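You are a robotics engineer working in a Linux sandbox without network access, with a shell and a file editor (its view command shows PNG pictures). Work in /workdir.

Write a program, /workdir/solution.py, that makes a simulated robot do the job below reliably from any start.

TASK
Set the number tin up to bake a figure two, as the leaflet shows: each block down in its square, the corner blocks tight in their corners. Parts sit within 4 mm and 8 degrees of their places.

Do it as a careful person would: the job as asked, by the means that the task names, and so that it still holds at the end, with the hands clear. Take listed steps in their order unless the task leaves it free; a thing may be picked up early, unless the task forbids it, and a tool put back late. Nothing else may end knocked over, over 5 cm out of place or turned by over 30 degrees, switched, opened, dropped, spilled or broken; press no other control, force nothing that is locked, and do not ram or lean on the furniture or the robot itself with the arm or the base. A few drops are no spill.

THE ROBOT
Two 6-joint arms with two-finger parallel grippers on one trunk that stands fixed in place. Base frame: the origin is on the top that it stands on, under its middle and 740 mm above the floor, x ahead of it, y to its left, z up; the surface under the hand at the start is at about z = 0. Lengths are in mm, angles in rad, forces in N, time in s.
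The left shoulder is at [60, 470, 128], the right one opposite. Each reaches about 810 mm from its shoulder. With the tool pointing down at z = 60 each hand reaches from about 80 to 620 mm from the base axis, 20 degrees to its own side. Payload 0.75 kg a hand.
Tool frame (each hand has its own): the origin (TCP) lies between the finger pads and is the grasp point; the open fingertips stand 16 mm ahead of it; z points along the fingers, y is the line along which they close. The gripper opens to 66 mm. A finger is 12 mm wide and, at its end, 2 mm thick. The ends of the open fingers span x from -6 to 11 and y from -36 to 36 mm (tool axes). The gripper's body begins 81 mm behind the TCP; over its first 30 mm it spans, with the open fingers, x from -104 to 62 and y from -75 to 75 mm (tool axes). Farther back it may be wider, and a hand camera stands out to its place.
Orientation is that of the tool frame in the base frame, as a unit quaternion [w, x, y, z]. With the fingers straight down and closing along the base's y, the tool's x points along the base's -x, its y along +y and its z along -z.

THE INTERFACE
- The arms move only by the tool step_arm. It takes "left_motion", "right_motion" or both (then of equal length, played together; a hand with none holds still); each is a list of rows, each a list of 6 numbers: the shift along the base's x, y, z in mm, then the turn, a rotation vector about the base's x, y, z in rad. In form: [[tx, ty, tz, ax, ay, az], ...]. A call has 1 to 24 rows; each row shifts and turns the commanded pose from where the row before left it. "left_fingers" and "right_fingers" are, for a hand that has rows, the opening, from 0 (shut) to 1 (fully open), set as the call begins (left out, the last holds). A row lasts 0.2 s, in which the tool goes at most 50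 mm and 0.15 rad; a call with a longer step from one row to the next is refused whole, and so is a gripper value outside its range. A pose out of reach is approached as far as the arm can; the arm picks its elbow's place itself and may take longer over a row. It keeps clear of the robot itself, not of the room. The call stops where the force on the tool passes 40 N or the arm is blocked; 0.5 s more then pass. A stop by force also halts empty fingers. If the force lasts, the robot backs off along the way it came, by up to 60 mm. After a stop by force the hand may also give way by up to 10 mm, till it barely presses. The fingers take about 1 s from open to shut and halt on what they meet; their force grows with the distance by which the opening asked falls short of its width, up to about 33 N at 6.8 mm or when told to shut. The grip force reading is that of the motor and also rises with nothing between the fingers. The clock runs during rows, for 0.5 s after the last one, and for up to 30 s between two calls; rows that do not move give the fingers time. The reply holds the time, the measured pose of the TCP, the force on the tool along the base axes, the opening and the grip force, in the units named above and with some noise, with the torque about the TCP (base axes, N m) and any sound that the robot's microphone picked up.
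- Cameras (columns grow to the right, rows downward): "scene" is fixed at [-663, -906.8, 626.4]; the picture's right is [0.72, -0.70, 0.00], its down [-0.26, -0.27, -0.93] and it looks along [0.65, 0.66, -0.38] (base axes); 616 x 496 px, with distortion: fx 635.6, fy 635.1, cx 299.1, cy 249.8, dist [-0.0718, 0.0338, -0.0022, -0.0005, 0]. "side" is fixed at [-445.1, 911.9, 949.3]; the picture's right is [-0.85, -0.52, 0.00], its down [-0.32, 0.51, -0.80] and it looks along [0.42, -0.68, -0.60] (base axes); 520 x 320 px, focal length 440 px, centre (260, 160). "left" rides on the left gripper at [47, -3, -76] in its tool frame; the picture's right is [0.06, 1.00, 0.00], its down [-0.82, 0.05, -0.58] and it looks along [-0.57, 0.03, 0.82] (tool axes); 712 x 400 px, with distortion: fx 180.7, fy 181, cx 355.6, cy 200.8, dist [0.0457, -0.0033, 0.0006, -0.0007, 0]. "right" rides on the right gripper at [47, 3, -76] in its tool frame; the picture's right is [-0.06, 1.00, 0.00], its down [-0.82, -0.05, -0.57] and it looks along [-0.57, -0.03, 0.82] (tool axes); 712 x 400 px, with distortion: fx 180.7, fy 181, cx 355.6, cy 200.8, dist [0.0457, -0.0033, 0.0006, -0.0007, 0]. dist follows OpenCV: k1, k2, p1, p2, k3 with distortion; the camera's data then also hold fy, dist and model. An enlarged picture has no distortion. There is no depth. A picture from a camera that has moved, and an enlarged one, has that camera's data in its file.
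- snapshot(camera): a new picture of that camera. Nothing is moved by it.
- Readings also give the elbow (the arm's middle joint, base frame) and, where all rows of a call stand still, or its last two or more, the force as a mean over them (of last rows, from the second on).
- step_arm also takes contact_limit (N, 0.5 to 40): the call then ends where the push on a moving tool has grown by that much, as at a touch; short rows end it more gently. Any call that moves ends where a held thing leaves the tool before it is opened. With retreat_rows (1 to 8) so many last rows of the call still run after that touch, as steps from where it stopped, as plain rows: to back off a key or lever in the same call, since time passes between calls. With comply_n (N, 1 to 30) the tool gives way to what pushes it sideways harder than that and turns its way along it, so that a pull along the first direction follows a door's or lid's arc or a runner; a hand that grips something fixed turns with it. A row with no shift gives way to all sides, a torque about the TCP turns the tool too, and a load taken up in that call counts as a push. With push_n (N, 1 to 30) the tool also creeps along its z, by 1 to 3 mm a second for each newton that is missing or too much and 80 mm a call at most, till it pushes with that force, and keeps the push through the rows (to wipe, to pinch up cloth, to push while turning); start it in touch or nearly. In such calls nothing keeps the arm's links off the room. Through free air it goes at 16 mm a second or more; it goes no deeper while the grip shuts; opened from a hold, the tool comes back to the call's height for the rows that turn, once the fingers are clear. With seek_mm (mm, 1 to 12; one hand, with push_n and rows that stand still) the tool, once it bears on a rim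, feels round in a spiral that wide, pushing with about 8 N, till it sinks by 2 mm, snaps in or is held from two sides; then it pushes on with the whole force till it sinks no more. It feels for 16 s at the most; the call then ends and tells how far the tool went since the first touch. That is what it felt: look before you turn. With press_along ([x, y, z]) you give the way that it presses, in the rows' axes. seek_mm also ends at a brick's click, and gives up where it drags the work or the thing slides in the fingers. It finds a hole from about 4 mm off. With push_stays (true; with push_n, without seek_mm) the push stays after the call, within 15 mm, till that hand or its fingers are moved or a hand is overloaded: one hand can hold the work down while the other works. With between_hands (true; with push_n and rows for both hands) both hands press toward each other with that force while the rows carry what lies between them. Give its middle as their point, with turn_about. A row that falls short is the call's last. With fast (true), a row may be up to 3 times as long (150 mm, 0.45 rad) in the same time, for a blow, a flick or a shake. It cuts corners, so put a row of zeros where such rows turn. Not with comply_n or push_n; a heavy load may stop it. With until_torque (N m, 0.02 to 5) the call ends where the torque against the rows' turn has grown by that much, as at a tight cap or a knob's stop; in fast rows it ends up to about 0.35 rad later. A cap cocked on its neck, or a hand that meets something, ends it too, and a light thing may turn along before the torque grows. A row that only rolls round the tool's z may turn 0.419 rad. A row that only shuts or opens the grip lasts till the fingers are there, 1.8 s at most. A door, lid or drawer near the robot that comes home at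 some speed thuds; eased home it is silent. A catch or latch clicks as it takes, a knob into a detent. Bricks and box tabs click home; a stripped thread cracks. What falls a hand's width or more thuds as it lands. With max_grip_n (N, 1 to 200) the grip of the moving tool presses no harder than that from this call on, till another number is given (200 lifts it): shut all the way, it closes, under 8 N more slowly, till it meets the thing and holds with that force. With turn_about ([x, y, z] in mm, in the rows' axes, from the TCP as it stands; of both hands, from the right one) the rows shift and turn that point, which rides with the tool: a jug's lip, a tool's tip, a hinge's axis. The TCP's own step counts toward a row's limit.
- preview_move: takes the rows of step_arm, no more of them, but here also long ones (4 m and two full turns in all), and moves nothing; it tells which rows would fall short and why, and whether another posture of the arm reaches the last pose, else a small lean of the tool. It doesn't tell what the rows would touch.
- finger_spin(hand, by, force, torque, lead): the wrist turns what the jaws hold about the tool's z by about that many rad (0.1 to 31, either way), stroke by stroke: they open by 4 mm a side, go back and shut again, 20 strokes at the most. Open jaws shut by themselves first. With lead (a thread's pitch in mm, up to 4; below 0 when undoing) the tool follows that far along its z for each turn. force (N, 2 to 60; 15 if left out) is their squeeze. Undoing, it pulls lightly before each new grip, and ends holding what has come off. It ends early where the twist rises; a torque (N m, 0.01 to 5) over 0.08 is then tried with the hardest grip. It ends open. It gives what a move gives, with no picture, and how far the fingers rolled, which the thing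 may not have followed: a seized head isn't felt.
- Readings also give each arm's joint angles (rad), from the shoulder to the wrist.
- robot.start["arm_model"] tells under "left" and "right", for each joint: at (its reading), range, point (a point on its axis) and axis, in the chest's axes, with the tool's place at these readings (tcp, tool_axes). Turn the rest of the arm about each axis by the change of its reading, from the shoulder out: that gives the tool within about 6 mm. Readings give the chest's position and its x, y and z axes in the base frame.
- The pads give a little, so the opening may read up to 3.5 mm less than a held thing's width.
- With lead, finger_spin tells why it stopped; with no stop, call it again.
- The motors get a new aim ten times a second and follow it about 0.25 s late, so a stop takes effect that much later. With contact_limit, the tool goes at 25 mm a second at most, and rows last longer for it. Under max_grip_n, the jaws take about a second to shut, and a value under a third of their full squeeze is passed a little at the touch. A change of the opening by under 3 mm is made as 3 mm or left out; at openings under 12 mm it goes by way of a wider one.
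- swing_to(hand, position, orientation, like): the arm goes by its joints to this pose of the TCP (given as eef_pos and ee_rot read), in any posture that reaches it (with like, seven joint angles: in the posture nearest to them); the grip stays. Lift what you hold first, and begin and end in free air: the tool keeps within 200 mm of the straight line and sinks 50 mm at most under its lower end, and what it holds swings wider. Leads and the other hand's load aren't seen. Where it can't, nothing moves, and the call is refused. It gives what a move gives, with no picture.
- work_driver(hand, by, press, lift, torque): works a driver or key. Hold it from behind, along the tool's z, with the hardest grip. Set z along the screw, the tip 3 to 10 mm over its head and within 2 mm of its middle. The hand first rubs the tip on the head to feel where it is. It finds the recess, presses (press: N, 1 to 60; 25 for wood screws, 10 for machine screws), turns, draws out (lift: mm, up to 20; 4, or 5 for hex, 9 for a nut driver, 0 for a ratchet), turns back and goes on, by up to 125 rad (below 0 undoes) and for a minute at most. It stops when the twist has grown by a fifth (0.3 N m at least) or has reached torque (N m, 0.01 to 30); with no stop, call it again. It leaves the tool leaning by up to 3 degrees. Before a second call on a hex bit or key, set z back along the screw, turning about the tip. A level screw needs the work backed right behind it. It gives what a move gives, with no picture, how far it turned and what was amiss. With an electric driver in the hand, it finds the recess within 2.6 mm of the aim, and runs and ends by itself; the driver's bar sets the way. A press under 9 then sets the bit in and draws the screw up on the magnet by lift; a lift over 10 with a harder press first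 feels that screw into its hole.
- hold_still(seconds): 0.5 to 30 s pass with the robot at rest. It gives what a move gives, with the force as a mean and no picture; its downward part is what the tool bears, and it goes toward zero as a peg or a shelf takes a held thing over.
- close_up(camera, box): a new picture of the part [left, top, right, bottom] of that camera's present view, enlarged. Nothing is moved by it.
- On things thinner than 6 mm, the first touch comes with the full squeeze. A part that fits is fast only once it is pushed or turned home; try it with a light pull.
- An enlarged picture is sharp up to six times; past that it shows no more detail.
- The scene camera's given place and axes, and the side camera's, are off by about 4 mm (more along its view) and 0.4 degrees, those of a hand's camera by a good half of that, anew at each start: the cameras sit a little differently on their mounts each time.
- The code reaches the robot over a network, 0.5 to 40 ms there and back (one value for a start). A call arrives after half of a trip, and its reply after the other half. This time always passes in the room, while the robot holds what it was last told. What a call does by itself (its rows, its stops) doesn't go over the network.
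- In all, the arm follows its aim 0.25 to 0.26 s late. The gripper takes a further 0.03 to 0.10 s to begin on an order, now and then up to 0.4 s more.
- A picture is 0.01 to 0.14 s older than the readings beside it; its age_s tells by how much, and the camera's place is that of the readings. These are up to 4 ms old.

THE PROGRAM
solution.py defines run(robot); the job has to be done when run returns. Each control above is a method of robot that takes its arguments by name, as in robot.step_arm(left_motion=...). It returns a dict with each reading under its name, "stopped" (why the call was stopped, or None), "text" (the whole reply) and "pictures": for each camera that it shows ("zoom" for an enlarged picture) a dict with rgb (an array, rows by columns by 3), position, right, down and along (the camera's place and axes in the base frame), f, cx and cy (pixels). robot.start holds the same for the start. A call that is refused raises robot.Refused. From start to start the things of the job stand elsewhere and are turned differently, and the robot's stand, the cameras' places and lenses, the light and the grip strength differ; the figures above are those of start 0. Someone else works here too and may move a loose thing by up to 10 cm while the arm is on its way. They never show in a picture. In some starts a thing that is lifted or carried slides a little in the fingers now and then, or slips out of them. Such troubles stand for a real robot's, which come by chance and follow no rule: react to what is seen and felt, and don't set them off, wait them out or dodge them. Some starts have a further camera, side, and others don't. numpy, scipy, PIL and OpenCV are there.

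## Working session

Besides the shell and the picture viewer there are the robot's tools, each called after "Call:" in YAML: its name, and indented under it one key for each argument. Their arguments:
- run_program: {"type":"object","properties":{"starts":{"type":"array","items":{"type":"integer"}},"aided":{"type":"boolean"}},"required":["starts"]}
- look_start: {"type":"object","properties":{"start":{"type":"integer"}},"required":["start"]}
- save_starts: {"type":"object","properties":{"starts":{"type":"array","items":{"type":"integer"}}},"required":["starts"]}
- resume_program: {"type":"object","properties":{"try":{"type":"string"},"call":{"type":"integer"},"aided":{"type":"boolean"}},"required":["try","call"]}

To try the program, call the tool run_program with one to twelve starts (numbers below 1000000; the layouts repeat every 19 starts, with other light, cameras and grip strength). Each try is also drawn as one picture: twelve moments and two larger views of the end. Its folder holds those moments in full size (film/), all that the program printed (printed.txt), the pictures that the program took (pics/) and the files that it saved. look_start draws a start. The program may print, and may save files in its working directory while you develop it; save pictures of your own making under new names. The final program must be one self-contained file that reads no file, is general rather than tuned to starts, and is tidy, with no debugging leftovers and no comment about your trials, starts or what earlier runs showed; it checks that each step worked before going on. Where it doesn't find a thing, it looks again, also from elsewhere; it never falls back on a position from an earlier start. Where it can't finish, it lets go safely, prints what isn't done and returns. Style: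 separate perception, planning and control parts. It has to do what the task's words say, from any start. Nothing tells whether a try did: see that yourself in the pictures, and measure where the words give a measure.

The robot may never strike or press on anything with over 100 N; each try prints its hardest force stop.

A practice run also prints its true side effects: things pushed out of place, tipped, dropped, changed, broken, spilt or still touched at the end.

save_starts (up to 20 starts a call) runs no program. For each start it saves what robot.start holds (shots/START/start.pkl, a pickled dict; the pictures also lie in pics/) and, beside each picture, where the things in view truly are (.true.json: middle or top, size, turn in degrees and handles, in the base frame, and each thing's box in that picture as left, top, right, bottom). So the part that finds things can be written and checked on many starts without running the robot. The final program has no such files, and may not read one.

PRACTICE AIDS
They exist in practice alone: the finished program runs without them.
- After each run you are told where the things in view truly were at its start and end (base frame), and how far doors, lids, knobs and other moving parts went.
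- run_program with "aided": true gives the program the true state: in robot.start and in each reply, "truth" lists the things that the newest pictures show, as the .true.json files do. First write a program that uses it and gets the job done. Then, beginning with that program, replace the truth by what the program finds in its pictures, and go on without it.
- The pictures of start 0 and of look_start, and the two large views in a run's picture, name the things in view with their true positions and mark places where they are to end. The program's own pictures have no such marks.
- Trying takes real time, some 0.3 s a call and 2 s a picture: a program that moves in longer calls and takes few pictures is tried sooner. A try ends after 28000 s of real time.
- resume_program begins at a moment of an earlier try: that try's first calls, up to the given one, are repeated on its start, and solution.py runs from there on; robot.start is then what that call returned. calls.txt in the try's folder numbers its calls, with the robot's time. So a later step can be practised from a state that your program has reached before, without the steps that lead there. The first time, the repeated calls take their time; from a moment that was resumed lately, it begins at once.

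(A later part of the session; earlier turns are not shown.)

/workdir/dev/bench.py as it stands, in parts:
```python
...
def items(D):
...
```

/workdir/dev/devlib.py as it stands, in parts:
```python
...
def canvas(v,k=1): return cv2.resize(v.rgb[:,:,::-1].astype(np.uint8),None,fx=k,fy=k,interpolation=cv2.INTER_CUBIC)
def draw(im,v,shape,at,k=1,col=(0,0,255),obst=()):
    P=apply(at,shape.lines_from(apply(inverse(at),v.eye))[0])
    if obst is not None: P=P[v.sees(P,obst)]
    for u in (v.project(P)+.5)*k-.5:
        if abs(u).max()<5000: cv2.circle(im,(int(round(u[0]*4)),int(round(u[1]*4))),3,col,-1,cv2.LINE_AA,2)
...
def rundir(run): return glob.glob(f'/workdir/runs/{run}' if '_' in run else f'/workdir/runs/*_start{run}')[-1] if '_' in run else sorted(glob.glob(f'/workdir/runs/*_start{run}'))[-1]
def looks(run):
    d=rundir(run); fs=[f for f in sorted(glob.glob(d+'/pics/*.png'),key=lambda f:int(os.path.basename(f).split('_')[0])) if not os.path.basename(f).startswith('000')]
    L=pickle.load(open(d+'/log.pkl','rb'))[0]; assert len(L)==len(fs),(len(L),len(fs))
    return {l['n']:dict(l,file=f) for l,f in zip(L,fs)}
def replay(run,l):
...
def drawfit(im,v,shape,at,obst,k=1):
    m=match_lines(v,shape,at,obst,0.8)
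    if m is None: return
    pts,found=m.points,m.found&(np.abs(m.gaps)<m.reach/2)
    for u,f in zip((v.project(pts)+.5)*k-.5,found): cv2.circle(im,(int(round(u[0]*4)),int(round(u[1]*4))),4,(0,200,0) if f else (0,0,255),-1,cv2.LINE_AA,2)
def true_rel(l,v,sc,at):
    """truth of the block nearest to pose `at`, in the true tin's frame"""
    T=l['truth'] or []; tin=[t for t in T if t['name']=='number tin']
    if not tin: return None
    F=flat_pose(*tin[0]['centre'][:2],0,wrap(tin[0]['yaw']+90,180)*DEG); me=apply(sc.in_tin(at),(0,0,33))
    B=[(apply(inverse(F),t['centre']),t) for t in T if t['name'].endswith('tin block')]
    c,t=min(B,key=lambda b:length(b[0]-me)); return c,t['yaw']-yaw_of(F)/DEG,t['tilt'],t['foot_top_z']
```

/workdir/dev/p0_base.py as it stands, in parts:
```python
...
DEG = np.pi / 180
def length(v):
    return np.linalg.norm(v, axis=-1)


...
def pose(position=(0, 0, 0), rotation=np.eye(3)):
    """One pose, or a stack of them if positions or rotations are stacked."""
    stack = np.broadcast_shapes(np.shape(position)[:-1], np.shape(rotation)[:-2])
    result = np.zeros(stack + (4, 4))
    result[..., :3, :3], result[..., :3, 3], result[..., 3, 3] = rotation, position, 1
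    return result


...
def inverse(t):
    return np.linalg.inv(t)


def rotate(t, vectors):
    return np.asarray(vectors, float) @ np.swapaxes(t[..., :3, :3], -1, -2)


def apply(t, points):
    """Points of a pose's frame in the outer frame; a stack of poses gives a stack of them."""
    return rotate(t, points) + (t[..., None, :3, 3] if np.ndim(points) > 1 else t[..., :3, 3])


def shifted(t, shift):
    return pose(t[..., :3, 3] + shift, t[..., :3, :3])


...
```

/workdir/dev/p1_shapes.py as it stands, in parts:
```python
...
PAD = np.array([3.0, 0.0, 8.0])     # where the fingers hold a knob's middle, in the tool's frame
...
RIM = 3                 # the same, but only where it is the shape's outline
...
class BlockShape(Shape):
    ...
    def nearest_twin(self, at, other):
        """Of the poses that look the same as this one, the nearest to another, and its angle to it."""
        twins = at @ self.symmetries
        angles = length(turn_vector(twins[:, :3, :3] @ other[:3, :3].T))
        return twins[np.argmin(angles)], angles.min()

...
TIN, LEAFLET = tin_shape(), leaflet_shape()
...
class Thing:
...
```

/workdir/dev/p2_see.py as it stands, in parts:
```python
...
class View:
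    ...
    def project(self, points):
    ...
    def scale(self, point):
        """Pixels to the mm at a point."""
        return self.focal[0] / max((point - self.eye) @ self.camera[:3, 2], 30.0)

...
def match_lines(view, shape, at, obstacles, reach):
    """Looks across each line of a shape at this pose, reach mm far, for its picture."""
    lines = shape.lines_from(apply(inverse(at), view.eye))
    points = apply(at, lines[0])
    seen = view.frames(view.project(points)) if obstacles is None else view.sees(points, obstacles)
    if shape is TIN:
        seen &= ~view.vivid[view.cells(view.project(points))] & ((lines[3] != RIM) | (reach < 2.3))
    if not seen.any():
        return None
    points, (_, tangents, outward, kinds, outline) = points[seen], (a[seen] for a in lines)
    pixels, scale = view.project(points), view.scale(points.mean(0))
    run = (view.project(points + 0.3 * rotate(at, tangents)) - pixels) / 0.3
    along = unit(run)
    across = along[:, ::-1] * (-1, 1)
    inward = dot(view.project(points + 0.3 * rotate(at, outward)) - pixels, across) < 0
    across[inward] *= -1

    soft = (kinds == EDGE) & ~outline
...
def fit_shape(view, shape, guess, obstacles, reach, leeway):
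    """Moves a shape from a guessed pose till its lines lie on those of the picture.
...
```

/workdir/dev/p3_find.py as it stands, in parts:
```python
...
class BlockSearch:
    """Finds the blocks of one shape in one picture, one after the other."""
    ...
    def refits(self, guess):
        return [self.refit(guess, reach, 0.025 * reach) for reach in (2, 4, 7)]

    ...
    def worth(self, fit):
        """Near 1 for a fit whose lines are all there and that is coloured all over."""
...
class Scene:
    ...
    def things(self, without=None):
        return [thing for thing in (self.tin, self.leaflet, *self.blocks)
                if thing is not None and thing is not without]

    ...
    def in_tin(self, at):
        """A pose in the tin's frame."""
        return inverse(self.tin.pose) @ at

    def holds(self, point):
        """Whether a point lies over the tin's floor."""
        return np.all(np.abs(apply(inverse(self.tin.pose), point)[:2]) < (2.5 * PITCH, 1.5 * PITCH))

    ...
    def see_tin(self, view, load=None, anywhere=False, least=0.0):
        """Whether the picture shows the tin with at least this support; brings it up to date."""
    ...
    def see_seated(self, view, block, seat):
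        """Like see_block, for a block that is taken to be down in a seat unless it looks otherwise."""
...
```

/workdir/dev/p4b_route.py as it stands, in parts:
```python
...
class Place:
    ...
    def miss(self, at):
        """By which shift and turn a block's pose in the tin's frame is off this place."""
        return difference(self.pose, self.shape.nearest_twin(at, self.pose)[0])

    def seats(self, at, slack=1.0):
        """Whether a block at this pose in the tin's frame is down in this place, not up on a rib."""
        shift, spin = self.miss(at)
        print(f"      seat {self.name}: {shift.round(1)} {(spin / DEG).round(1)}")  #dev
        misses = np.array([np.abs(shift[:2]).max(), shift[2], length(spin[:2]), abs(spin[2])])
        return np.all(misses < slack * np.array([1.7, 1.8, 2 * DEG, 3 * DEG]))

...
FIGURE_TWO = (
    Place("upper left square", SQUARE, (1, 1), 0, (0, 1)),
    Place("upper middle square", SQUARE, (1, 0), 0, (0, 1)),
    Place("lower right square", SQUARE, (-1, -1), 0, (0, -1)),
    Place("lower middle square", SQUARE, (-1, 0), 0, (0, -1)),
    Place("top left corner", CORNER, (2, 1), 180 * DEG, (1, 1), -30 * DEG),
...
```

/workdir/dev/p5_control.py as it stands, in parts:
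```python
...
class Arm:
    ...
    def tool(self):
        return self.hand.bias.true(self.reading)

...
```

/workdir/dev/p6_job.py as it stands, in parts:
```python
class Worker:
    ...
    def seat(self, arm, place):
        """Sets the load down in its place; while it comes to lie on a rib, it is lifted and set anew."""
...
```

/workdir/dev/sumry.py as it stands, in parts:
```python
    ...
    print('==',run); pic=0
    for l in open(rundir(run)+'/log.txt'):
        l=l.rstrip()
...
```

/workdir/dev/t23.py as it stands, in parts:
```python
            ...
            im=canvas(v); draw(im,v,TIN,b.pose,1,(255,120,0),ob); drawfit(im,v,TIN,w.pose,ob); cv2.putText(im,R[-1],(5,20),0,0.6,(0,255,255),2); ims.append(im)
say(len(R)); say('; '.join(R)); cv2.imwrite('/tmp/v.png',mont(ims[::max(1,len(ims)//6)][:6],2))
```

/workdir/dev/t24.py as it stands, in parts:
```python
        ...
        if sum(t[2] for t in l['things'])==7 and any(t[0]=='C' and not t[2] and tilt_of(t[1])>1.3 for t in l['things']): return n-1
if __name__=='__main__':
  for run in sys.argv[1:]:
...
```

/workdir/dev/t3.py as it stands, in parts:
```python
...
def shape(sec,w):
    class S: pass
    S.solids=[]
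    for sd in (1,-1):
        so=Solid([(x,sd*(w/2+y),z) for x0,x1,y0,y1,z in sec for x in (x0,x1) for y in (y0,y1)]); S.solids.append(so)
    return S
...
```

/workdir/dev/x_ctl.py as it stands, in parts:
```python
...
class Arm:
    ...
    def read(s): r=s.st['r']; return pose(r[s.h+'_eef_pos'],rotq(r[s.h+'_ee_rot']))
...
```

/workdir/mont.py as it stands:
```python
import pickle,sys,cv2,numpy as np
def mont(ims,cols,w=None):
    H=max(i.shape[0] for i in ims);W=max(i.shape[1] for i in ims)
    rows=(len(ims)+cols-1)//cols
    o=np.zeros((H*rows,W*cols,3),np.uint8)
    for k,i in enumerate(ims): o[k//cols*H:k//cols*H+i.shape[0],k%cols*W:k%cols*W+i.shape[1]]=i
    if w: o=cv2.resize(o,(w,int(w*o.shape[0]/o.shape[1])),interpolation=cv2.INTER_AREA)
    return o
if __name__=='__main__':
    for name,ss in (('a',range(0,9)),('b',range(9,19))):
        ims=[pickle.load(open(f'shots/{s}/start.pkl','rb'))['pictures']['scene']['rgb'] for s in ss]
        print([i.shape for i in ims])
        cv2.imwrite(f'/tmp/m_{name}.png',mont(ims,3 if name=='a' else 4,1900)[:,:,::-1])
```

```bash
cd /workdir/dev; cat > t25.py <<'E'
from devlib import *
import devlib
devlib.print=lambda *a:None
say=lambda *a:sys.stdout.write(' '.join(map(str,a))+'\n')
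def cases(runs):
    for run in runs:
        L=looks(run); txt=open(rundir(run)+'/log.txt').read().split('    [pic ')[1:]
        for t in txt:
            n=int(t.split(']')[0]); l=L[n]
            names=[x.split('seat ')[1].split(':')[0] for x in t.split('\n') if x.startswith('      seat ')]
            if not names: continue
            v,sc,load=replay(run,l)
            if not sc.see_tin(v): continue
            for pl in [p for p in FIGURE_TWO if p.name in names]:
                b=min([b for b in sc.blocks if b.shape is pl.shape],key=lambda b:length(pl.miss(sc.in_tin(b.pose))[0]))
                tr=true_rel(l,v,sc,b.pose)
                if tr is None or length(tr[0][:2]-pl.pose[:2,3])>15: continue
                d=length(apply(b.pose,b.shape.knob+58*Z)-apply(v.tool,PAD))
                kind='open' if d<20 else 'back' if d<62 else 'far' if len(names)>1 else 'side'
                yield dict(run=run,n=n,l=dict(l,bias=(v.bias.sag,v.bias.rise,v.bias.offset)),tin=sc.tin.pose,blocks=[x.pose for x in sc.blocks],i=sc.blocks.index(b),place=FIGURE_TWO.index(pl),kind=kind,true=tr)
def load_case(c):
    v,sc,_=replay(c['run'],c['l']); sc.tin.pose=c['tin']
    for b,p in zip(sc.blocks,c['blocks']): b.pose=p
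    return v,sc,sc.blocks[c['i']],FIGURE_TWO[c['place']]
onrib=lambda c:c['true'][2]>0 or c['true'][0][2]>37.5
if __name__=='__main__':
    C=list(cases(sys.argv[1:])); pickle.dump(C,open('/tmp/seat.pkl','wb'))
    import collections; say(collections.Counter((c['kind'],FIGURE_TWO[c['place']].shape.name,bool(onrib(c))) for c in C))
E
python t25.py $(cd ../runs; ls -d 014_*); cat > t26.py <<'E'
from t25 import *
C=pickle.load(open('/tmp/seat.pkl','rb')); import collections; N=collections.Counter()
f=lambda s,r:f'[{s[0]:4.1f} {s[1]:4.1f} {s[2]:4.1f}|{r[0]/DEG:4.1f} {r[1]/DEG:4.1f} {r[2]/DEG:4.1f}]'
for c in C:
    if c['kind'] not in sys.argv[1:]: continue
    v,sc,b,pl=load_case(c); S=BlockSearch(v,b.shape,sc.things(b)); seat=b.shape.nearest_twin(sc.tin.pose@pl.pose,b.pose)[0]
    down=fit_shape(v,b.shape,seat,S.obstacles,2.5,(1.5,1.5,.3,.004,.004,.03)); fr=max(S.refits(b.pose),key=S.worth)
    ok=sc.see_seated(v,b,pl.pose) and pl.seats(sc.in_tin(b.pose),1.0 if c['kind']=='open' else 1.25); N[c['kind'],bool(onrib(c)),bool(ok)]+=1
    if onrib(c) or not ok: say(f"{c['run'][9:]}:{c['n']}",c['kind'],c['place'],'RIB ' if onrib(c) else 'seat','ok ' if ok else 'no ',(c['true'][0]-pl.pose[:3,3]-(0,0,33)).round().astype(int),c['true'][2],f(*pl.miss(sc.in_tin(down.pose))),'%.2f'%S.worth(down),f(*pl.miss(sc.in_tin(fr.pose))),'%.2f'%S.worth(fr))
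say(N)
E
python t26.py open back
```

```text
Counter({('far', 'square', False): 98, ('open', 'corner', False): 71, ('far', 'corner', False): 69, ('open', 'square', True): 45, ('open', 'square', False): 37, ('back', 'square', False): 37, ('back', 'corner', False): 37, ('open', 'corner', True): 13, ('back', 'square', True): 5, ('side', 'square', True): 4, ('side', 'corner', False): 3, ('far', 'corner', True): 2, ('far', 'square', True): 1, ('side', 'square', False): 1, ('back', 'corner', True): 1})
0:44 open 0 RIB  no  [ 1 -3  1] 4 [-0.2 -1.2  0.3|-0.1 -0.1 -0.3] 0.62 [-0.2 -4.2  1.4|-3.4 -0.3 -0.2] 0.95
0:90 open 1 RIB  no  [-1 -2  1] 4 [-0.6  0.5  0.2| 0.2 -0.2  0.2] 0.78 [-0.6 -3.1  1.3|-3.4 -0.4 -0.1] 0.92
0:130 open 2 RIB  no  [-1  1  1] 4 [-0.1 -0.7  0.4| 0.2  0.2  0.0] 0.59 [-0.1  2.3  1.8| 3.2  0.2 -0.0] 0.87
0:241 open 4 seat no  [-2 -2  0] 0 [-2.7 -0.5  0.1| 0.1 -0.3 -1.1] 0.92 [-2.7 -0.6  0.5| 0.3 -0.7 -1.2] 0.92
0:253 open 4 seat no  [ 1 -4  0] 0 [ 0.5 -3.1 -0.1| 0.3 -0.3  0.2] 0.87 [ 0.6 -3.4  0.5| 0.3 -0.7  0.1] 0.92
0:296 open 5 seat no  [-4 -2  0] 0 [-2.3 -0.7 -0.1|-0.0 -0.1  0.2] 0.46 [-2.9 -1.9 -2.5|-0.7 -0.3  0.3] 0.75
0:361 open 6 RIB  no  [-3  0  1] 3 [-3.9 -0.5  0.1|-0.4  0.5 -1.8] 0.87 [-4.1 -0.4 -0.7|-0.4  1.4 -1.7] 0.89
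1:43 open 0 RIB  no  [-1  0  1] 4 [-0.3 -0.4  0.4| 0.1  0.3  0.0] 0.76 [-3.3 -0.5  1.3| 0.3  3.3  0.2] 0.90
1:84 open 1 RIB  no  [ 0 -1  1] 4 [-0.4 -0.5 -0.1| 0.0 -0.5 -0.8] 0.69 [ 2.3 -0.5  1.3| 0.2 -4.0 -1.0] 0.91
1:95 open 1 RIB  no  [-1 -1  1] 4 [-1.3 -0.5 -0.0|-0.0 -0.1 -1.6] 0.62 [ 2.1 -0.6  1.1|-0.0 -4.0 -1.6] 0.86
1:136 open 2 RIB  no  [0 1 1] 4 [-0.2 -0.0  0.2|-0.0 -0.3 -0.3] 0.65 [-0.0  3.0  1.5| 3.3 -0.5 -0.0] 0.91
1:210 open 4 seat no  [-2  0  0] 0 [-2.3  0.1 -0.4| 0.2 -0.2 -0.6] 0.94 [-2.2  0.1 -0.7| 0.2 -0.3 -0.6] 0.94
1:222 open 4 seat no  [ 0 -1  0] 0 [ 0.9 -2.0 -0.3| 0.2 -0.2  0.1] 0.93 [ 0.7 -1.7 -0.9| 0.4 -0.1  0.1] 0.93
1:233 open 4 seat no  [ 0 -1  0] 0 [ 0.6 -1.7 -0.3| 0.2 -0.2 -0.1] 0.94 [ 0.4 -1.4 -0.9| 0.5  0.0 -0.1] 0.93
1:305 open 5 seat no  [1 3 0] 0 [ 0.6  2.3  0.1|-0.4 -0.4 -0.0] 0.92 [ 0.5  2.3  0.5|-0.8 -0.7 -0.1] 0.92
1:382 open 6 seat no  [-2  0  0] 0 [-2.4 -0.2 -0.3| 0.5 -0.3  0.0] 0.90 [-2.3  0.3  0.0| 1.2 -0.5  0.1] 0.91
1:447 open 7 seat no  [2 1 0] 0 [ 2.4  0.9 -0.4|-0.4  0.3  1.7] 0.88 [ 2.6  0.6 -0.7|-0.8  0.1  1.9] 0.83
10:69 open 0 RIB  no  [ 0 -2  1] 4 [-0.3 -0.9  0.0|-0.1 -0.2  0.5] 0.58 [-0.3 -4.0  1.5|-3.5 -0.3  0.5] 0.91
10:80 open 0 RIB  no  [ 1 -1  1] 4 [ 0.8  0.7  0.1|-0.1 -0.2  0.0] 0.55 [ 0.8 -2.5  1.4|-3.3 -0.5 -0.2] 0.89
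10:90 open 0 RIB  no  [-1 -2  1] 4 [-0.4 -0.8  0.1|-0.1 -0.2  0.2] 0.55 [-0.5 -3.9  1.6|-3.2 -0.5  0.1] 0.87
10:100 open 0 RIB  no  [ 1 -1  1] 4 [ 0.9  0.3  0.1|-0.1 -0.2  1.0] 0.52 [ 0.8 -2.8  1.4|-3.1 -0.6  0.6] 0.84
10:102 back 0 RIB  no  [ 1 -1  1] 4 [ 0.8 -0.0  0.2|-0.3 -0.2  1.1] 0.52 [ 0.8 -2.9  1.1|-3.4 -0.4  0.7] 0.89
10:127 open 0 RIB  no  [ 1 -1  1] 4 [ 0.5  0.7  0.3|-0.2  0.0  1.1] 0.44 [ 0.7 -2.1  1.3|-3.0  0.0  1.1] 0.82
10:138 open 0 RIB  no  [ 1 -1  1] 4 [ 0.6  0.6  0.3|-0.2  0.1 -0.7] 0.48 [ 1.1 -3.6  0.6|-4.4 -0.4 -0.1] 0.87
10:164 open 0 RIB  no  [ 0 -1  1] 4 [-0.1 -1.0 -0.1|-0.0 -0.6 -0.7] 0.72 [ 2.4 -2.0  1.7|-1.5 -3.7 -1.2] 0.88
10:202 open 1 RIB  no  [ 1 -4  1] 4 [ 0.7 -2.1  0.2|-0.0  0.1  1.8] 0.64 [ 0.8 -6.5  1.5|-3.9 -0.0  1.7] 0.90
10:242 open 2 RIB  no  [-1  1  1] 4 [-0.5 -0.3  0.3| 0.1 -0.1  0.2] 0.65 [-0.5  3.2  1.3| 3.3 -0.4  0.3] 0.81
10:287 open 3 RIB  ok  [-1  1  1] 4 [-0.4 -0.1  0.5| 0.3 -0.1 -0.0] 0.79 [-0.5  2.9  2.1| 1.8 -0.4  0.3] 0.63
10:289 back 3 RIB  ok  [-1  1  1] 4 [-0.3 -0.2  0.5| 0.2 -0.1  0.2] 0.80 [-0.4  0.1  1.4| 0.4 -0.4  0.1] 0.86
10:389 open 5 RIB  no  [-3  0  1] 4 [-1.8 -0.3 -0.1| 0.0  0.2 -0.7] 0.49 [-4.5  0.7 -1.4| 1.0  3.2 -0.8] 0.91
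10:433 open 6 seat no  [ 0 -3  0] 0 [-0.1  0.0 -0.2|-0.1  0.1 -0.3] 0.68 [-2.2 -3.0 -1.9|-2.1  0.5  2.1] 0.83
10:503 open 7 seat no  [3 1 0] 0 [ 2.7  1.5 -0.4|-0.2  0.1  1.3] 0.84 [ 2.9  1.2 -0.7|-0.5 -0.2  1.4] 0.83
10:515 open 7 seat no  [2 0 0] 0 [ 1.9 -0.3 -0.4|-0.4 -0.2  0.1] 0.80 [ 2.5 -1.0 -1.2|-1.0 -0.7  0.2] 0.80
11:45 open 0 RIB  no  [1 1 1] 4 [ 0.8 -0.0 -0.1|-0.1 -0.0  0.3] 0.71 [ 3.8 -0.0  1.7| 0.1 -3.9  0.3] 0.82
11:180 open 4 seat no  [-3  1  0] 0 [-2.4  0.7 -0.3| 0.3 -0.4 -1.1] 0.86 [-1.8  0.4 -0.4| 0.1 -1.1 -1.1] 0.85
11:234 open 5 seat no  [0 3 0] 0 [-0.2  3.3 -0.4|-0.0  0.1 -0.8] 0.88 [-0.3  3.2 -1.1| 0.0  0.3 -0.9] 0.90
11:303 open 6 seat no  [-3  0  0] 0 [-1.8  1.0 -0.2| 0.4 -0.4 -0.2] 0.88 [-1.9  1.3  0.4| 1.0 -0.6 -0.0] 0.86
11:377 open 7 seat no  [ 3 -1  0] 0 [ 3.0 -0.6 -0.4|-0.2  0.3  0.7] 0.90 [ 2.8 -0.6 -0.5|-0.1  0.6  0.4] 0.90
11:389 open 7 seat no  [1 2 0] 0 [ 0.4  1.8 -0.5|-0.2  0.3 -0.5] 0.92 [-3.9 -0.3 -3.1|-2.8  5.0 -0.6] 0.72
14:44 open 0 RIB  no  [ 1 -2  1] 4 [-0.0  0.2  0.2|-0.0 -0.1  0.4] 0.68 [-0.0 -2.8  1.0|-3.4 -0.2  0.4] 0.91
14:86 open 1 RIB  no  [-3 -1  1] 4 [-1.1 -0.3  0.2| 0.0 -0.3 -0.4] 0.65 [-5.2 -0.3  1.4| 0.3  3.8 -0.5] 0.86
14:125 open 2 RIB  no  [-1  3  1] 4 [-0.3  0.7  0.4| 0.0 -0.0  0.1] 0.67 [-0.3  4.1  1.4| 3.1 -0.2  0.1] 0.86
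14:165 open 3 RIB  no  [1 2 1] 4 [ 0.3 -0.6  0.2|-0.1  0.0 -0.1] 0.68 [ 0.3  3.4  1.3| 3.3  0.4 -0.5] 0.84
14:233 open 4 seat no  [-2  0  0] 0 [-2.6  0.6 -0.3| 0.2 -0.4 -0.8] 0.89 [-2.2  0.5 -0.4| 0.1 -0.9 -1.0] 0.90
14:281 open 5 seat no  [-2 -1  0] 0 [-3.2 -0.7 -0.3|-0.0  0.1 -0.0] 0.83 [-3.0 -0.1 -2.1| 0.9  0.0 -0.2] 0.88
14:295 back 5 seat no  [1 0 0] 0 [ 1.1  0.9 -0.2|-0.0 -0.1 -0.6] 0.77 [ 2.6  0.9 -2.4| 0.2 -1.6  0.3] 0.89
14:372 open 6 seat no  [-2  0  0] 0 [-3.2  0.9 -0.2| 0.3 -0.3 -0.0] 0.88 [-3.0  1.0  0.2| 0.5 -0.9 -0.1] 0.88
14:383 open 6 seat no  [ 1 -2  0] 0 [ 0.7 -1.9 -0.3| 0.4 -0.4  0.9] 0.88 [ 0.7 -1.5 -0.4| 0.8 -0.5  0.8] 0.90
2:70 open 1 RIB  no  [ 0 -1  1] 4 [-0.1 -0.5  0.3| 0.1 -0.1 -0.3] 0.71 [-0.1 -3.9  1.5|-3.4 -0.2 -0.3] 0.91
2:201 open 4 seat no  [-5  0  0] 0 [-3.3 -0.4  0.2| 0.1 -0.1 -2.0] 0.70 [-3.3  0.0 -0.2| 0.3 -1.1 -2.3] 0.86
2:268 open 5 RIB  no  [0 3 1] 3 [ 0.0  1.9  0.1| 0.1 -0.2 -1.2] 0.67 [-0.6  4.2  1.5| 2.3 -0.6  0.4] 0.84
2:317 open 6 seat no  [-4  0  0] 0 [-3.3 -0.2  0.2| 0.0  0.0  0.5] 0.86 [-3.4 -0.2  0.4| 0.2 -0.1  0.6] 0.87
5:42 open 0 RIB  no  [ 0 -1  1] 4 [-0.3  0.4  0.4|-0.2 -0.1  0.8] 0.69 [-0.2 -2.6  1.4|-3.4 -0.3  0.8] 0.89
5:53 open 0 RIB  no  [0 0 1] 4 [ 0.3  0.7  0.3|-0.1  0.0  0.9] 0.61 [ 0.4 -2.2  1.4|-3.2 -0.2  0.6] 0.86
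5:64 open 0 RIB  no  [ 0 -1  1] 4 [ 0.1  0.2  0.2|-0.1 -0.1  1.4] 0.58 [ 0.1 -2.8  1.4|-3.1 -0.4  1.3] 0.89
5:73 open 0 RIB  no  [0 0 1] 4 [-0.2  1.1  0.2|-0.1  0.1  0.3] 0.57 [-0.2 -1.5  1.8|-2.5 -0.0 -0.0] 0.92
5:75 back 0 RIB  no  [0 0 1] 4 [-0.1  1.1  0.4|-0.1  0.2  0.1] 0.66 [-0.2 -2.8  1.5|-4.2  0.2 -0.1] 0.93
5:100 open 0 RIB  ok  [0 0 1] 2 [ 0.5  0.2  0.3|-0.5  0.0  0.1] 0.76 [ 0.4 -0.6  0.6|-1.5  0.0 -0.1] 0.90
5:102 back 0 RIB  ok  [0 0 1] 2 [ 0.5  0.2  0.2|-0.5  0.0  0.2] 0.68 [ 0.3 -0.6  0.7|-1.3  0.1 -0.2] 0.89
5:129 open 1 RIB  no  [-2  0  1] 4 [-1.1 -0.1  0.6|-0.1  0.3  0.0] 0.69 [-4.1 -0.2  1.2| 0.1  3.6  0.1] 0.92
5:140 open 1 RIB  no  [ 1 -1  1] 4 [ 0.9  0.7  0.4|-0.1 -0.1  1.0] 0.64 [ 0.9 -2.5  1.4|-3.4 -0.4  0.8] 0.92
5:151 open 1 RIB  no  [ 1 -2  1] 4 [ 1.0  0.1  0.3|-0.1 -0.1  0.2] 0.62 [ 1.0 -3.1  1.3|-3.2 -0.4  0.1] 0.90
5:230 open 3 RIB  no  [0 0 1] 4 [ 0.1 -0.4  0.5| 0.2  0.1 -0.5] 0.71 [-0.0  2.6  1.1| 2.9  0.2 -0.1] 0.86
5:297 open 4 seat no  [-3  2  0] 0 [-2.9  1.0 -0.1| 0.2 -0.3 -0.2] 0.92 [-2.5  0.9 -0.3| 0.1 -0.9 -0.2] 0.93
5:345 open 5 seat no  [-3  0  0] 0 [-2.2 -0.1  0.0|-0.0 -0.0  0.6] 0.52 [-3.1 -0.9 -2.0|-0.3 -0.0  0.2] 0.90
5:437 open 6 seat no  [-3  1  0] 0 [-3.2  1.0 -0.2| 0.3 -0.4 -0.5] 0.84 [-3.0  1.0  0.1| 0.6 -1.0 -0.5] 0.82
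5:449 open 6 seat no  [ 0 -2  0] 0 [ 0.6 -2.0 -0.4| 0.4 -0.3 -0.6] 0.91 [ 0.7 -1.6 -0.5| 0.8 -0.5 -0.5] 0.92
6:41 open 0 RIB  no  [0 0 1] 4 [-0.0  1.1  0.2|-0.1 -0.0  0.0] 0.59 [-0.1 -2.5  1.1|-4.0 -0.1 -0.0] 0.87
6:81 open 1 RIB  no  [ 0 -2  1] 4 [ 0.1 -0.9  0.0|-0.1  0.0  0.1] 0.66 [ 0.0 -3.9  1.4|-3.4 -0.0 -0.0] 0.89
6:90 open 1 RIB  no  [-1 -1  1] 4 [-0.4  0.6  0.1|-0.1 -0.1 -0.3] 0.64 [-0.5 -2.7  1.4|-3.4 -0.1 -0.4] 0.83
6:100 open 1 RIB  no  [-1 -1  1] 4 [-0.3  0.5  0.1|-0.1 -0.2 -0.2] 0.61 [-0.4 -2.9  1.3|-3.5 -0.5 -0.3] 0.83
6:223 open 4 seat no  [-3  1  0] 0 [-2.3 -0.0  0.0| 0.2 -0.3 -0.6] 0.88 [-2.3 -0.1  0.3| 0.3 -0.6 -0.7] 0.87
6:265 open 5 RIB  no  [-4  0  1] 4 [-2.4 -0.7 -0.1|-0.2  0.2  2.3] 0.57 [-5.5 -0.5  1.3|-0.6  3.3  0.4] 0.85
6:308 open 6 RIB  no  [-3  0  1] 4 [-2.9  0.3  0.1| 0.1  0.2 -1.5] 0.61 [-5.8  0.1  1.2| 0.4  3.3 -0.3] 0.88
6:417 open 7 RIB  no  [0 3 1] 3 [ 0.0  2.8  0.1| 0.2  0.0  1.3] 0.63 [ 0.3  4.9  0.4| 2.4 -0.3  1.3] 0.85
8:53 open 0 RIB  no  [ 0 -2  1] 4 [-0.5 -0.3  0.1| 0.2 -0.1 -0.1] 0.68 [-0.4 -4.7  1.5|-3.5 -0.4  0.4] 0.90
8:91 open 1 RIB  no  [-1 -1  1] 4 [ 0.9 -0.3  0.3|-0.0 -0.2  0.1] 0.60 [-3.1 -0.3  1.1| 0.1  3.6  0.3] 0.91
8:128 open 2 RIB  no  [0 0 1] 4 [-0.2 -0.5  0.4| 0.2  0.1 -0.0] 0.68 [-0.3  2.2  1.4| 3.3  0.2  0.0] 0.91
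8:168 open 3 RIB  no  [0 0 1] 4 [ 1.0 -0.6  0.5|-0.1  0.1  1.4] 0.71 [-2.3 -0.7  1.3|-0.3  3.3  1.2] 0.87
8:210 open 4 RIB  no  [-2 -2  1] 2 [-0.5 -2.2 -0.6| 0.0  0.0  0.1] 0.58 [-1.2 -3.1 -1.1|-2.0  1.5 -0.3] 0.60
8:221 open 4 seat no  [-1 -2  0] 0 [-0.4 -3.2 -0.5|-0.0 -0.0 -0.1] 0.43 [ 0.7  1.2 -4.6| 2.0  1.8  0.6] 0.68
8:245 open 4 seat no  [1 0 0] 0 [ 0.8  0.5 -0.3| 0.0 -0.0  0.2] 0.65 [ 2.0  2.8 -2.6| 0.5 -0.3  0.2] 0.75
8:290 open 5 RIB  no  [-2  0  1] 3 [-3.1  0.6  0.5| 0.4  0.8  0.7] 0.78 [-4.4 -0.0  1.5|-0.5  2.2  0.2] 0.89
8:331 open 6 RIB  no  [ 1 -5  1] 4 [ 0.7 -2.8  0.1|-0.1 -0.0  2.4] 0.60 [ 0.4 -6.4  1.4|-3.7 -0.0  1.1] 0.87
8:372 open 7 RIB  no  [-1  4  1] 4 [-1.0  2.7  0.1| 0.2  0.1  1.8] 0.68 [-1.0  5.5  1.4| 3.0  0.3  0.8] 0.86
9:44 open 0 RIB  no  [-1 -1  1] 4 [-0.4 -0.3  0.2| 0.0 -0.2  0.4] 0.54 [-0.3 -3.5  1.3|-3.5 -0.4  0.5] 0.89
9:85 open 1 RIB  no  [ 1 -1  1] 4 [ 0.1  0.4  0.4| 0.2  0.1 -0.3] 0.62 [ 0.1 -3.2  1.4|-3.5  0.2  0.1] 0.83
9:96 open 1 RIB  ok  [0 1 1] 3 [-0.4  1.0  0.4|-0.1 -0.1  0.1] 0.79 [-0.4 -1.0  0.9|-1.9 -0.2  0.0] 0.93
9:98 back 1 RIB  ok  [0 1 1] 3 [-0.3 -0.4  0.2|-0.7  0.0  0.1] 0.82 [-0.4 -0.9  0.9|-1.8 -0.1  0.1] 0.93
9:124 open 2 RIB  no  [0 0 1] 4 [-0.3 -0.6  0.4| 0.1 -0.0 -0.4] 0.57 [-0.1  2.3  1.7| 3.3 -0.2 -0.0] 0.93
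9:163 open 3 RIB  no  [0 1 1] 4 [ 0.1  0.3  0.5| 0.1  0.1  0.7] 0.67 [ 0.0  3.6  1.6| 3.3  0.3  0.6] 0.92
9:209 open 4 seat no  [-2  0  0] 0 [-2.2 -0.1  0.1|-0.0 -0.1 -0.3] 0.77 [ 0.1  0.2 -1.8|-1.5 -1.5 -1.7] 0.77
9:221 open 4 seat no  [-1  0  0] 0 [-0.7 -0.5 -0.5|-0.0 -0.1  0.9] 0.70 [ 2.1  3.0 -4.1| 0.5 -1.1  0.8] 0.78
9:233 open 4 seat no  [-3  1  0] 0 [-2.2 -0.2 -0.5| 0.1 -0.0 -0.6] 0.62 [ 1.1  3.0 -3.9| 0.8 -1.9 -0.5] 0.78
9:293 open 5 RIB  no  [2 4 1] 4 [ 1.0  1.9 -0.1|-0.1 -0.2  0.2] 0.85 [ 2.2  3.0  0.3| 0.7 -1.4  0.2] 0.83
9:304 open 5 seat no  [1 3 0] 0 [-0.3  2.2  0.1| 0.0  0.0  0.5] 0.61 [-0.1  2.4 -2.6|-0.5  0.1  0.4] 0.85
9:316 back 5 seat no  [2 0 0] 0 [ 1.0  0.5 -0.2| 0.0 -0.1 -0.9] 0.81 [ 2.2  0.5 -2.8| 0.3 -1.4  0.2] 0.89
9:352 open 6 RIB  ok  [ 0 -2  1] 2 [ 0.5 -1.6 -0.1| 0.0 -0.1  1.9] 0.78 [ 0.6 -1.5 -0.2| 0.0 -0.1  2.0] 0.79
9:354 back 6 RIB  ok  [ 0 -2  1] 2 [ 0.4 -1.3 -0.5| 0.2 -0.2  2.2] 0.83 [ 0.5 -0.8 -1.0| 0.5 -0.2  2.5] 0.86
9:444 open 7 RIB  no  [1 4 1] 4 [ 0.3  2.8  0.1| 0.0  0.0  1.3] 0.59 [ 0.3  5.7  0.4| 3.1 -0.0  1.5] 0.81
Counter({('open', False, True): 74, ('back', False, True): 72, ('open', True, False): 54, ('open', False, False): 34, ('open', True, True): 4, ('back', True, True): 4, ('back', True, False): 2, ('back', False, False): 2})
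```

```bash
cd /workdir/dev; cat > t27.py <<'E'
from t25 import *
C=pickle.load(open('/tmp/seat.pkl','rb')); ims=[]
for a in sys.argv[1:]:
    s,n=a.split(':'); c=[c for c in C if c['run'].endswith('start'+s) and c['n']==int(n)][0]
    v,sc,b,pl=load_case(c); S=BlockSearch(v,b.shape,sc.things(b)); seat=b.shape.nearest_twin(sc.tin.pose@pl.pose,b.pose)[0]
    down=fit_shape(v,b.shape,seat,S.obstacles,2.5,(1.5,1.5,.3,.004,.004,.03)); im=canvas(v); im=(255*(im/255.)**0.6).astype(np.uint8)
    drawfit(im,v,b.shape,down.pose,S.obstacles); drawfit(im,v,TIN,sc.tin.pose,sc.blocks)
    for o in sc.blocks:
        if o is not b and sc.holds(o.middle): draw(im,v,o.shape,o.pose,1,(255,120,0),sc.things(o))
    cv2.putText(im,a,(5,20),0,0.7,(0,255,255),2); ims.append(im)
cv2.imwrite('/tmp/v.png',mont(ims,2))
E
python t27.py 0:296 5:345 8:245 9:221 9:316 9:352; sed -n '/pic 42\]/,/pic 75\]/p' ../runs/014_start5/log.txt | grep -v "worths\|tin hits" | cut -c1-110
```

```text
    [pic 42]
      seat upper left square: [-0.2 -2.6  1.4] [-3.4 -0.3  0.8]
   width 13.7
    [pic 45]
      held worth 0.83 moved [-1.   0.4  0.4] [-2.8 -0.1  0.8]
   z 10: off aim [-0.3 -1.1 -0.7] [-1.1  1.7 -0.1]
   settled [-1.1  0.4 -0.7]
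   pressed [ 1.8 -0.9  0.6]
    [pic 50]
      held worth 0.85 moved [ 1.5 -0.5  0.3] [0.7 1.4 0.6]
   z 4: off aim [ 1.2 -2.   0.3] [-1.9  0.5 -0.6]
    [pic 53]
      seat upper left square: [ 0.4 -2.2  1.4] [-3.2 -0.2  0.6]
   width 13.7
    [pic 56]
      held worth 0.79 moved [-1.2 -0.9  0.6] [-2.  -0.1  0.2]
   z 10: off aim [ 0.9 -1.  -2.7] [-1.5  1.5  0.3]
   settled [-0.4  0.7  0.3]
   pressed [ 1.2 -1.6  0.8]
    [pic 61]
      held worth 0.78 moved [ 0.8 -0.6 -0. ] [ 0.4  0.5 -0. ]
   z 4: off aim [ 1.1 -2.1  0.7] [-0.8 -0.1  0.3]
    [pic 64]
      seat upper left square: [ 0.1 -2.8  1.4] [-3.1 -0.4  1.3]
   width 13.5
    [pic 67]
      held worth 0.78 moved [-0.7 -1.4  0.7] [-0.7  0.1  0.7]
   z 10: off aim [ 1.8 -3.  -0.8] [-2.6  0.1  0.6]
   settled [-0.4  0.4  0.5]
   pressed [ 1.1 -1.6  0.7]
    [pic 70]
      held worth 0.78 moved [-0.   0.1  0.1] [-0.5 -0.2  0. ]
   z 4: off aim [ 1.1 -1.   0.7] [0.1 0.  0.1]
    [pic 73]
      seat upper left square: [-0.2 -1.5  1.8] [-2.5 -0.  -0. ]
    [pic 75]
```

View /tmp/v.png

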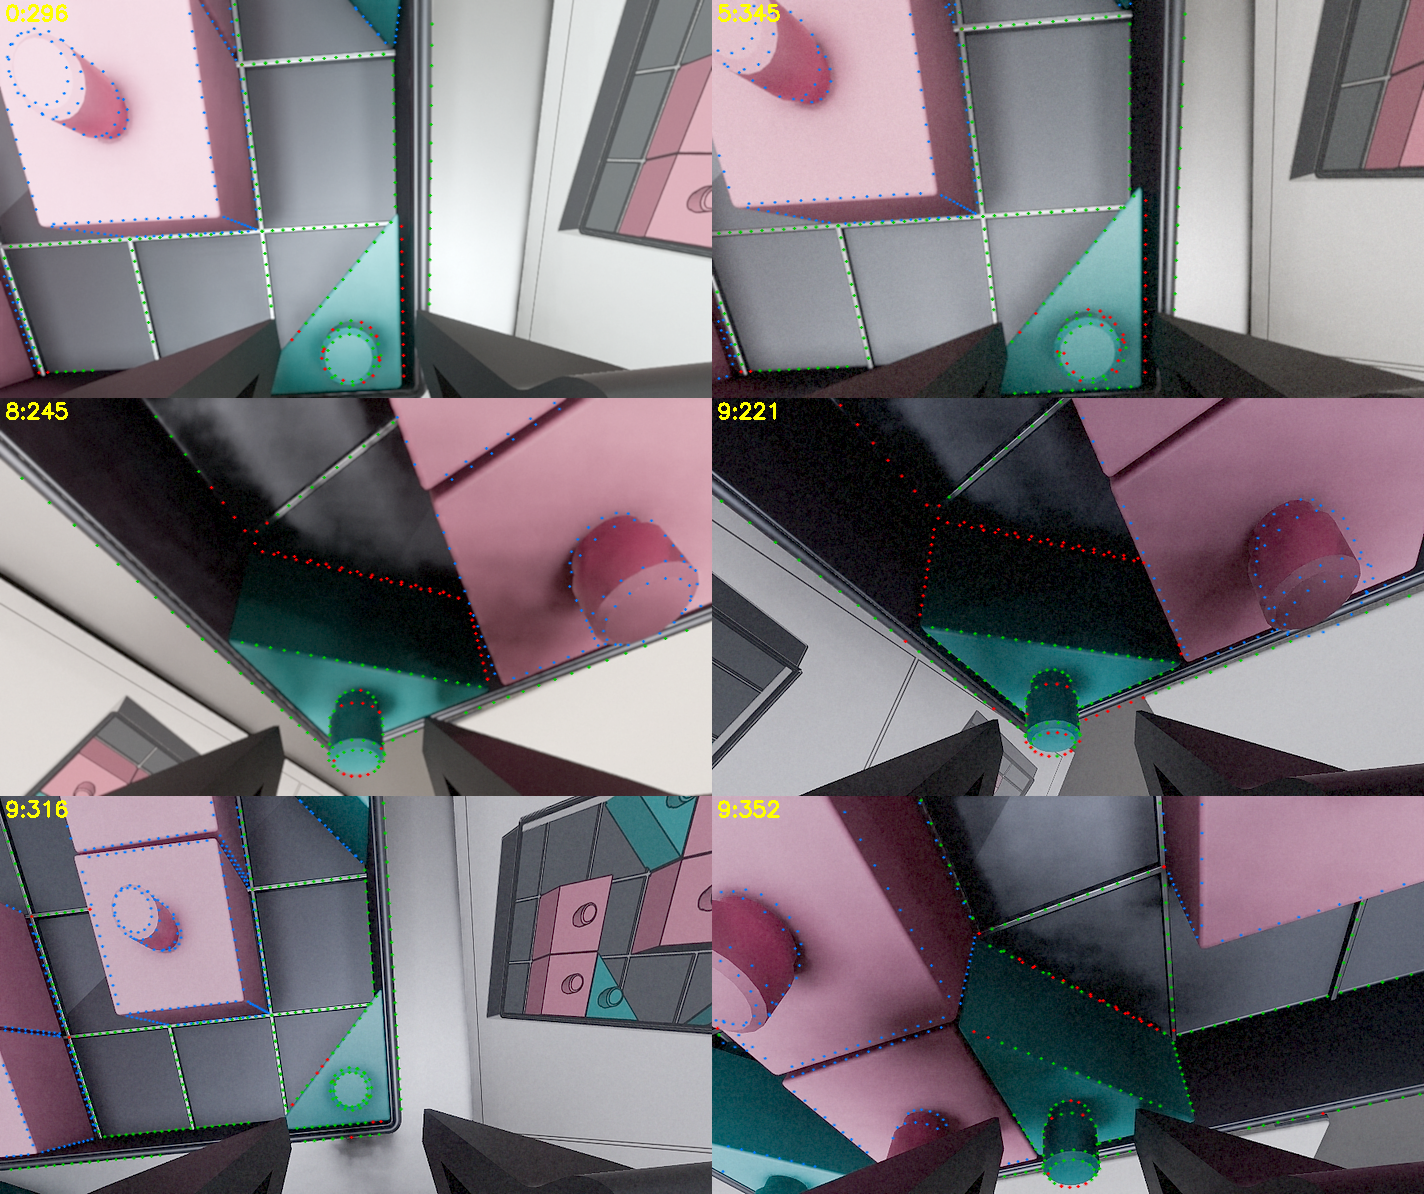

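```bash
cd /workdir/dev; cat > t28.py <<'E'
from t25 import *
C=[c for c in pickle.load(open('/tmp/seat.pkl','rb')) if not onrib(c) and c['kind'] in('open','back')]
import collections; R=collections.defaultdict(list)
for c in C:
    v,sc,b,pl=load_case(c); S=BlockSearch(v,b.shape,sc.things(b)); seat=b.shape.nearest_twin(sc.tin.pose@pl.pose,b.pose)[0]
    seat=shifted(seat,rotate(sc.tin.pose,(c['true'][0]-pl.pose[:3,3])*(.7,.7,0)))
    f=fit_shape(v,b.shape,seat,S.obstacles,2.5,(1.5,1.5,.1,.002,.002,.03))
    if S.worth(f)<0.5: continue
    m=match_lines(v,b.shape,f.pose,S.obstacles,1.8); P=apply(inverse(f.pose),m.points); eye=apply(inverse(f.pose),v.eye)
    for p,w,g,ok,a in zip(P,m.points,m.gaps,m.found,m.across):
        if not ok: continue
        r=length(p[:2]-b.shape.knob[:2])
        if r<9: key='knob z%d'%round(p[2]/2*1)*1+' r%.1f'%(round(r*2)/2) if p[2]>63 or p[2]<46 or abs(p[2]-51.5)<.1 else 'knob side'
        else:
            n=b.shape.body.normals[np.abs(b.shape.body.normals[:,2])<.5]; o=b.shape.body.offsets[np.abs(b.shape.body.normals[:,2])<.5]; k=np.argmax(n@p-o)
            lev='top' if p[2]>44 else 'foot' if p[2]<1 else 'low' if p[2]<4.5 else 'vert'
            key=lev+(' hyp' if abs(n[k,0]*n[k,1])>.1 else ' leg')+(' facing' if (eye-p)@n[k]>0 else ' away')
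        R[b.shape.name,key].append(g/v.scale(w))
for k in sorted(R):
    if len(R[k])>40: say(k,len(R[k]),np.percentile(R[k],[25,50,75]).round(2))
E
python t28.py
```

```text
('corner', 'foot hyp facing') 324 [-0.18 -0.1  -0.03]
('corner', 'knob side') 769 [-0.33  0.1   0.22]
('corner', 'knob z22 r5.5') 183 [-0.    0.08  0.24]
('corner', 'knob z22 r6.0') 180 [-0.04  0.09  0.23]
('corner', 'knob z23 r5.5') 70 [-0.06  0.06  0.26]
('corner', 'knob z23 r6.0') 89 [-0.04  0.06  0.27]
('corner', 'knob z26 r7.5') 689 [-0.13 -0.02  0.21]
('corner', 'knob z32 r7.5') 1650 [-0.23 -0.04  0.18]
('corner', 'knob z33 r6.0') 1642 [-0.24 -0.01  0.3 ]
('corner', 'low hyp facing') 1537 [-0.55 -0.31 -0.14]
('corner', 'top hyp away') 311 [-0.35 -0.06  0.03]
('corner', 'top hyp facing') 1651 [-0.11 -0.01  0.09]
('corner', 'top leg away') 1549 [-0.13 -0.06  0.02]
('corner', 'top leg facing') 64 [-0.37 -0.17  0.64]
('corner', 'vert hyp facing') 1055 [-0.01  0.09  0.2 ]
('corner', 'vert leg away') 182 [-0.25 -0.01  0.1 ]
('square', 'knob side') 589 [-0.13  0.14  0.25]
('square', 'knob z22 r5.5') 141 [-0.05  0.07  0.22]
('square', 'knob z22 r6.0') 186 [-0.05  0.07  0.28]
('square', 'knob z23 r5.5') 41 [-0.06  0.05  0.26]
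('square', 'knob z23 r6.0') 47 [-0.02  0.09  0.27]
('square', 'knob z26 r7.5') 523 [-0.11 -0.02  0.29]
('square', 'knob z32 r7.5') 1168 [-0.24 -0.1   0.05]
('square', 'knob z33 r6.0') 1151 [-0.19  0.05  0.35]
('square', 'low leg facing') 1743 [-0.2  -0.12 -0.02]
('square', 'top leg away') 1660 [-0.08 -0.01  0.07]
('square', 'top leg facing') 1728 [-0.02  0.04  0.14]
('square', 'vert leg away') 173 [-0.35 -0.19 -0.02]
('square', 'vert leg facing') 1834 [-0.19 -0.03  0.39]
```

```bash
cd /workdir/dev; cat > t29.py <<'E'
from t25 import *
import copy,collections
FLOOR=copy.copy(TIN); k=TIN.kinds!=RIM
for a in ('points','tangents','first','second','radii','kinds'): setattr(FLOOR,a,getattr(TIN,a)[k])
RIMS=copy.copy(TIN)
for a in ('points','tangents','first','second','radii','kinds'): setattr(RIMS,a,getattr(TIN,a)[~k])
R=collections.defaultdict(list); Q=collections.defaultdict(list)
for run in sys.argv[1:]:
    for n,l in looks(run).items():
        if l['white'] is None: continue
        v,sc,load=replay(run,l)
        if sc.tin is None or not sc.holds(v.tool[:3,3]) or not 100<v.tool[2,3]<180 or len(sc.placed)>3: continue
        ob=sc.blocks+([Thing(load.shape,v.tool@load.pose)] if load else [])
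        if not sc.see_tin(v,load,least=.85): continue
        ob=sc.blocks+([Thing(load.shape,v.tool@load.pose)] if load else [])
        f=fit_shape(v,FLOOR,sc.tin.pose,ob,2,(10,10,10,.1,.1,.1))
        if f.hits<150 or f.support<.85: continue
        m=match_lines(v,RIMS,f.pose,ob,2.2)
        if m is None: continue
        P=apply(inverse(f.pose),m.points); eye=apply(inverse(f.pose),v.eye); G=collections.defaultdict(list)
        for p,w,g,ok,a in zip(P,m.points,m.gaps,m.found,m.across):
            out=np.sign(p[0])*X if abs(p[0])>131 else np.sign(p[1])*Y
            th=np.arctan2((p-eye)@out,eye[2]-p[2]); nrm=rotate(f.pose,out*np.cos(th)+Z*np.sin(th))
            if ok: G[int(th/DEG//8*8),tuple(out)].append(g/((v.project(w+.1*nrm)-v.project(w))@a/.1))
        for key,g in G.items():
            if len(g)>3: R[key[0]].append(np.median(g))
        Q[0].append(np.r_[apply(inverse(f.pose),v.eye)-apply(inverse(sc.tin.pose),v.eye)])
for k in sorted(R): say(k,len(R[k]),np.percentile(R[k],[25,50,75]).round(2))
say(len(Q[0]),np.mean(Q[0],0),np.std(Q[0],0))
E
python t29.py $(cd ../runs; ls -d 014_*)
```

```text
0 6 [0.15 0.18 0.25]
8 38 [-0.1   0.07  0.15]
16 90 [-0.02  0.08  0.16]
24 81 [-0.07  0.01  0.09]
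32 105 [-0.03  0.03  0.08]
40 12 [0.04 0.09 0.13]
48 3 [-0.11 -0.06  1.15]
56 1 [1.27 1.27 1.27]
129 [0.14 0.44 0.01] [0.45 0.57 0.1 ]
```

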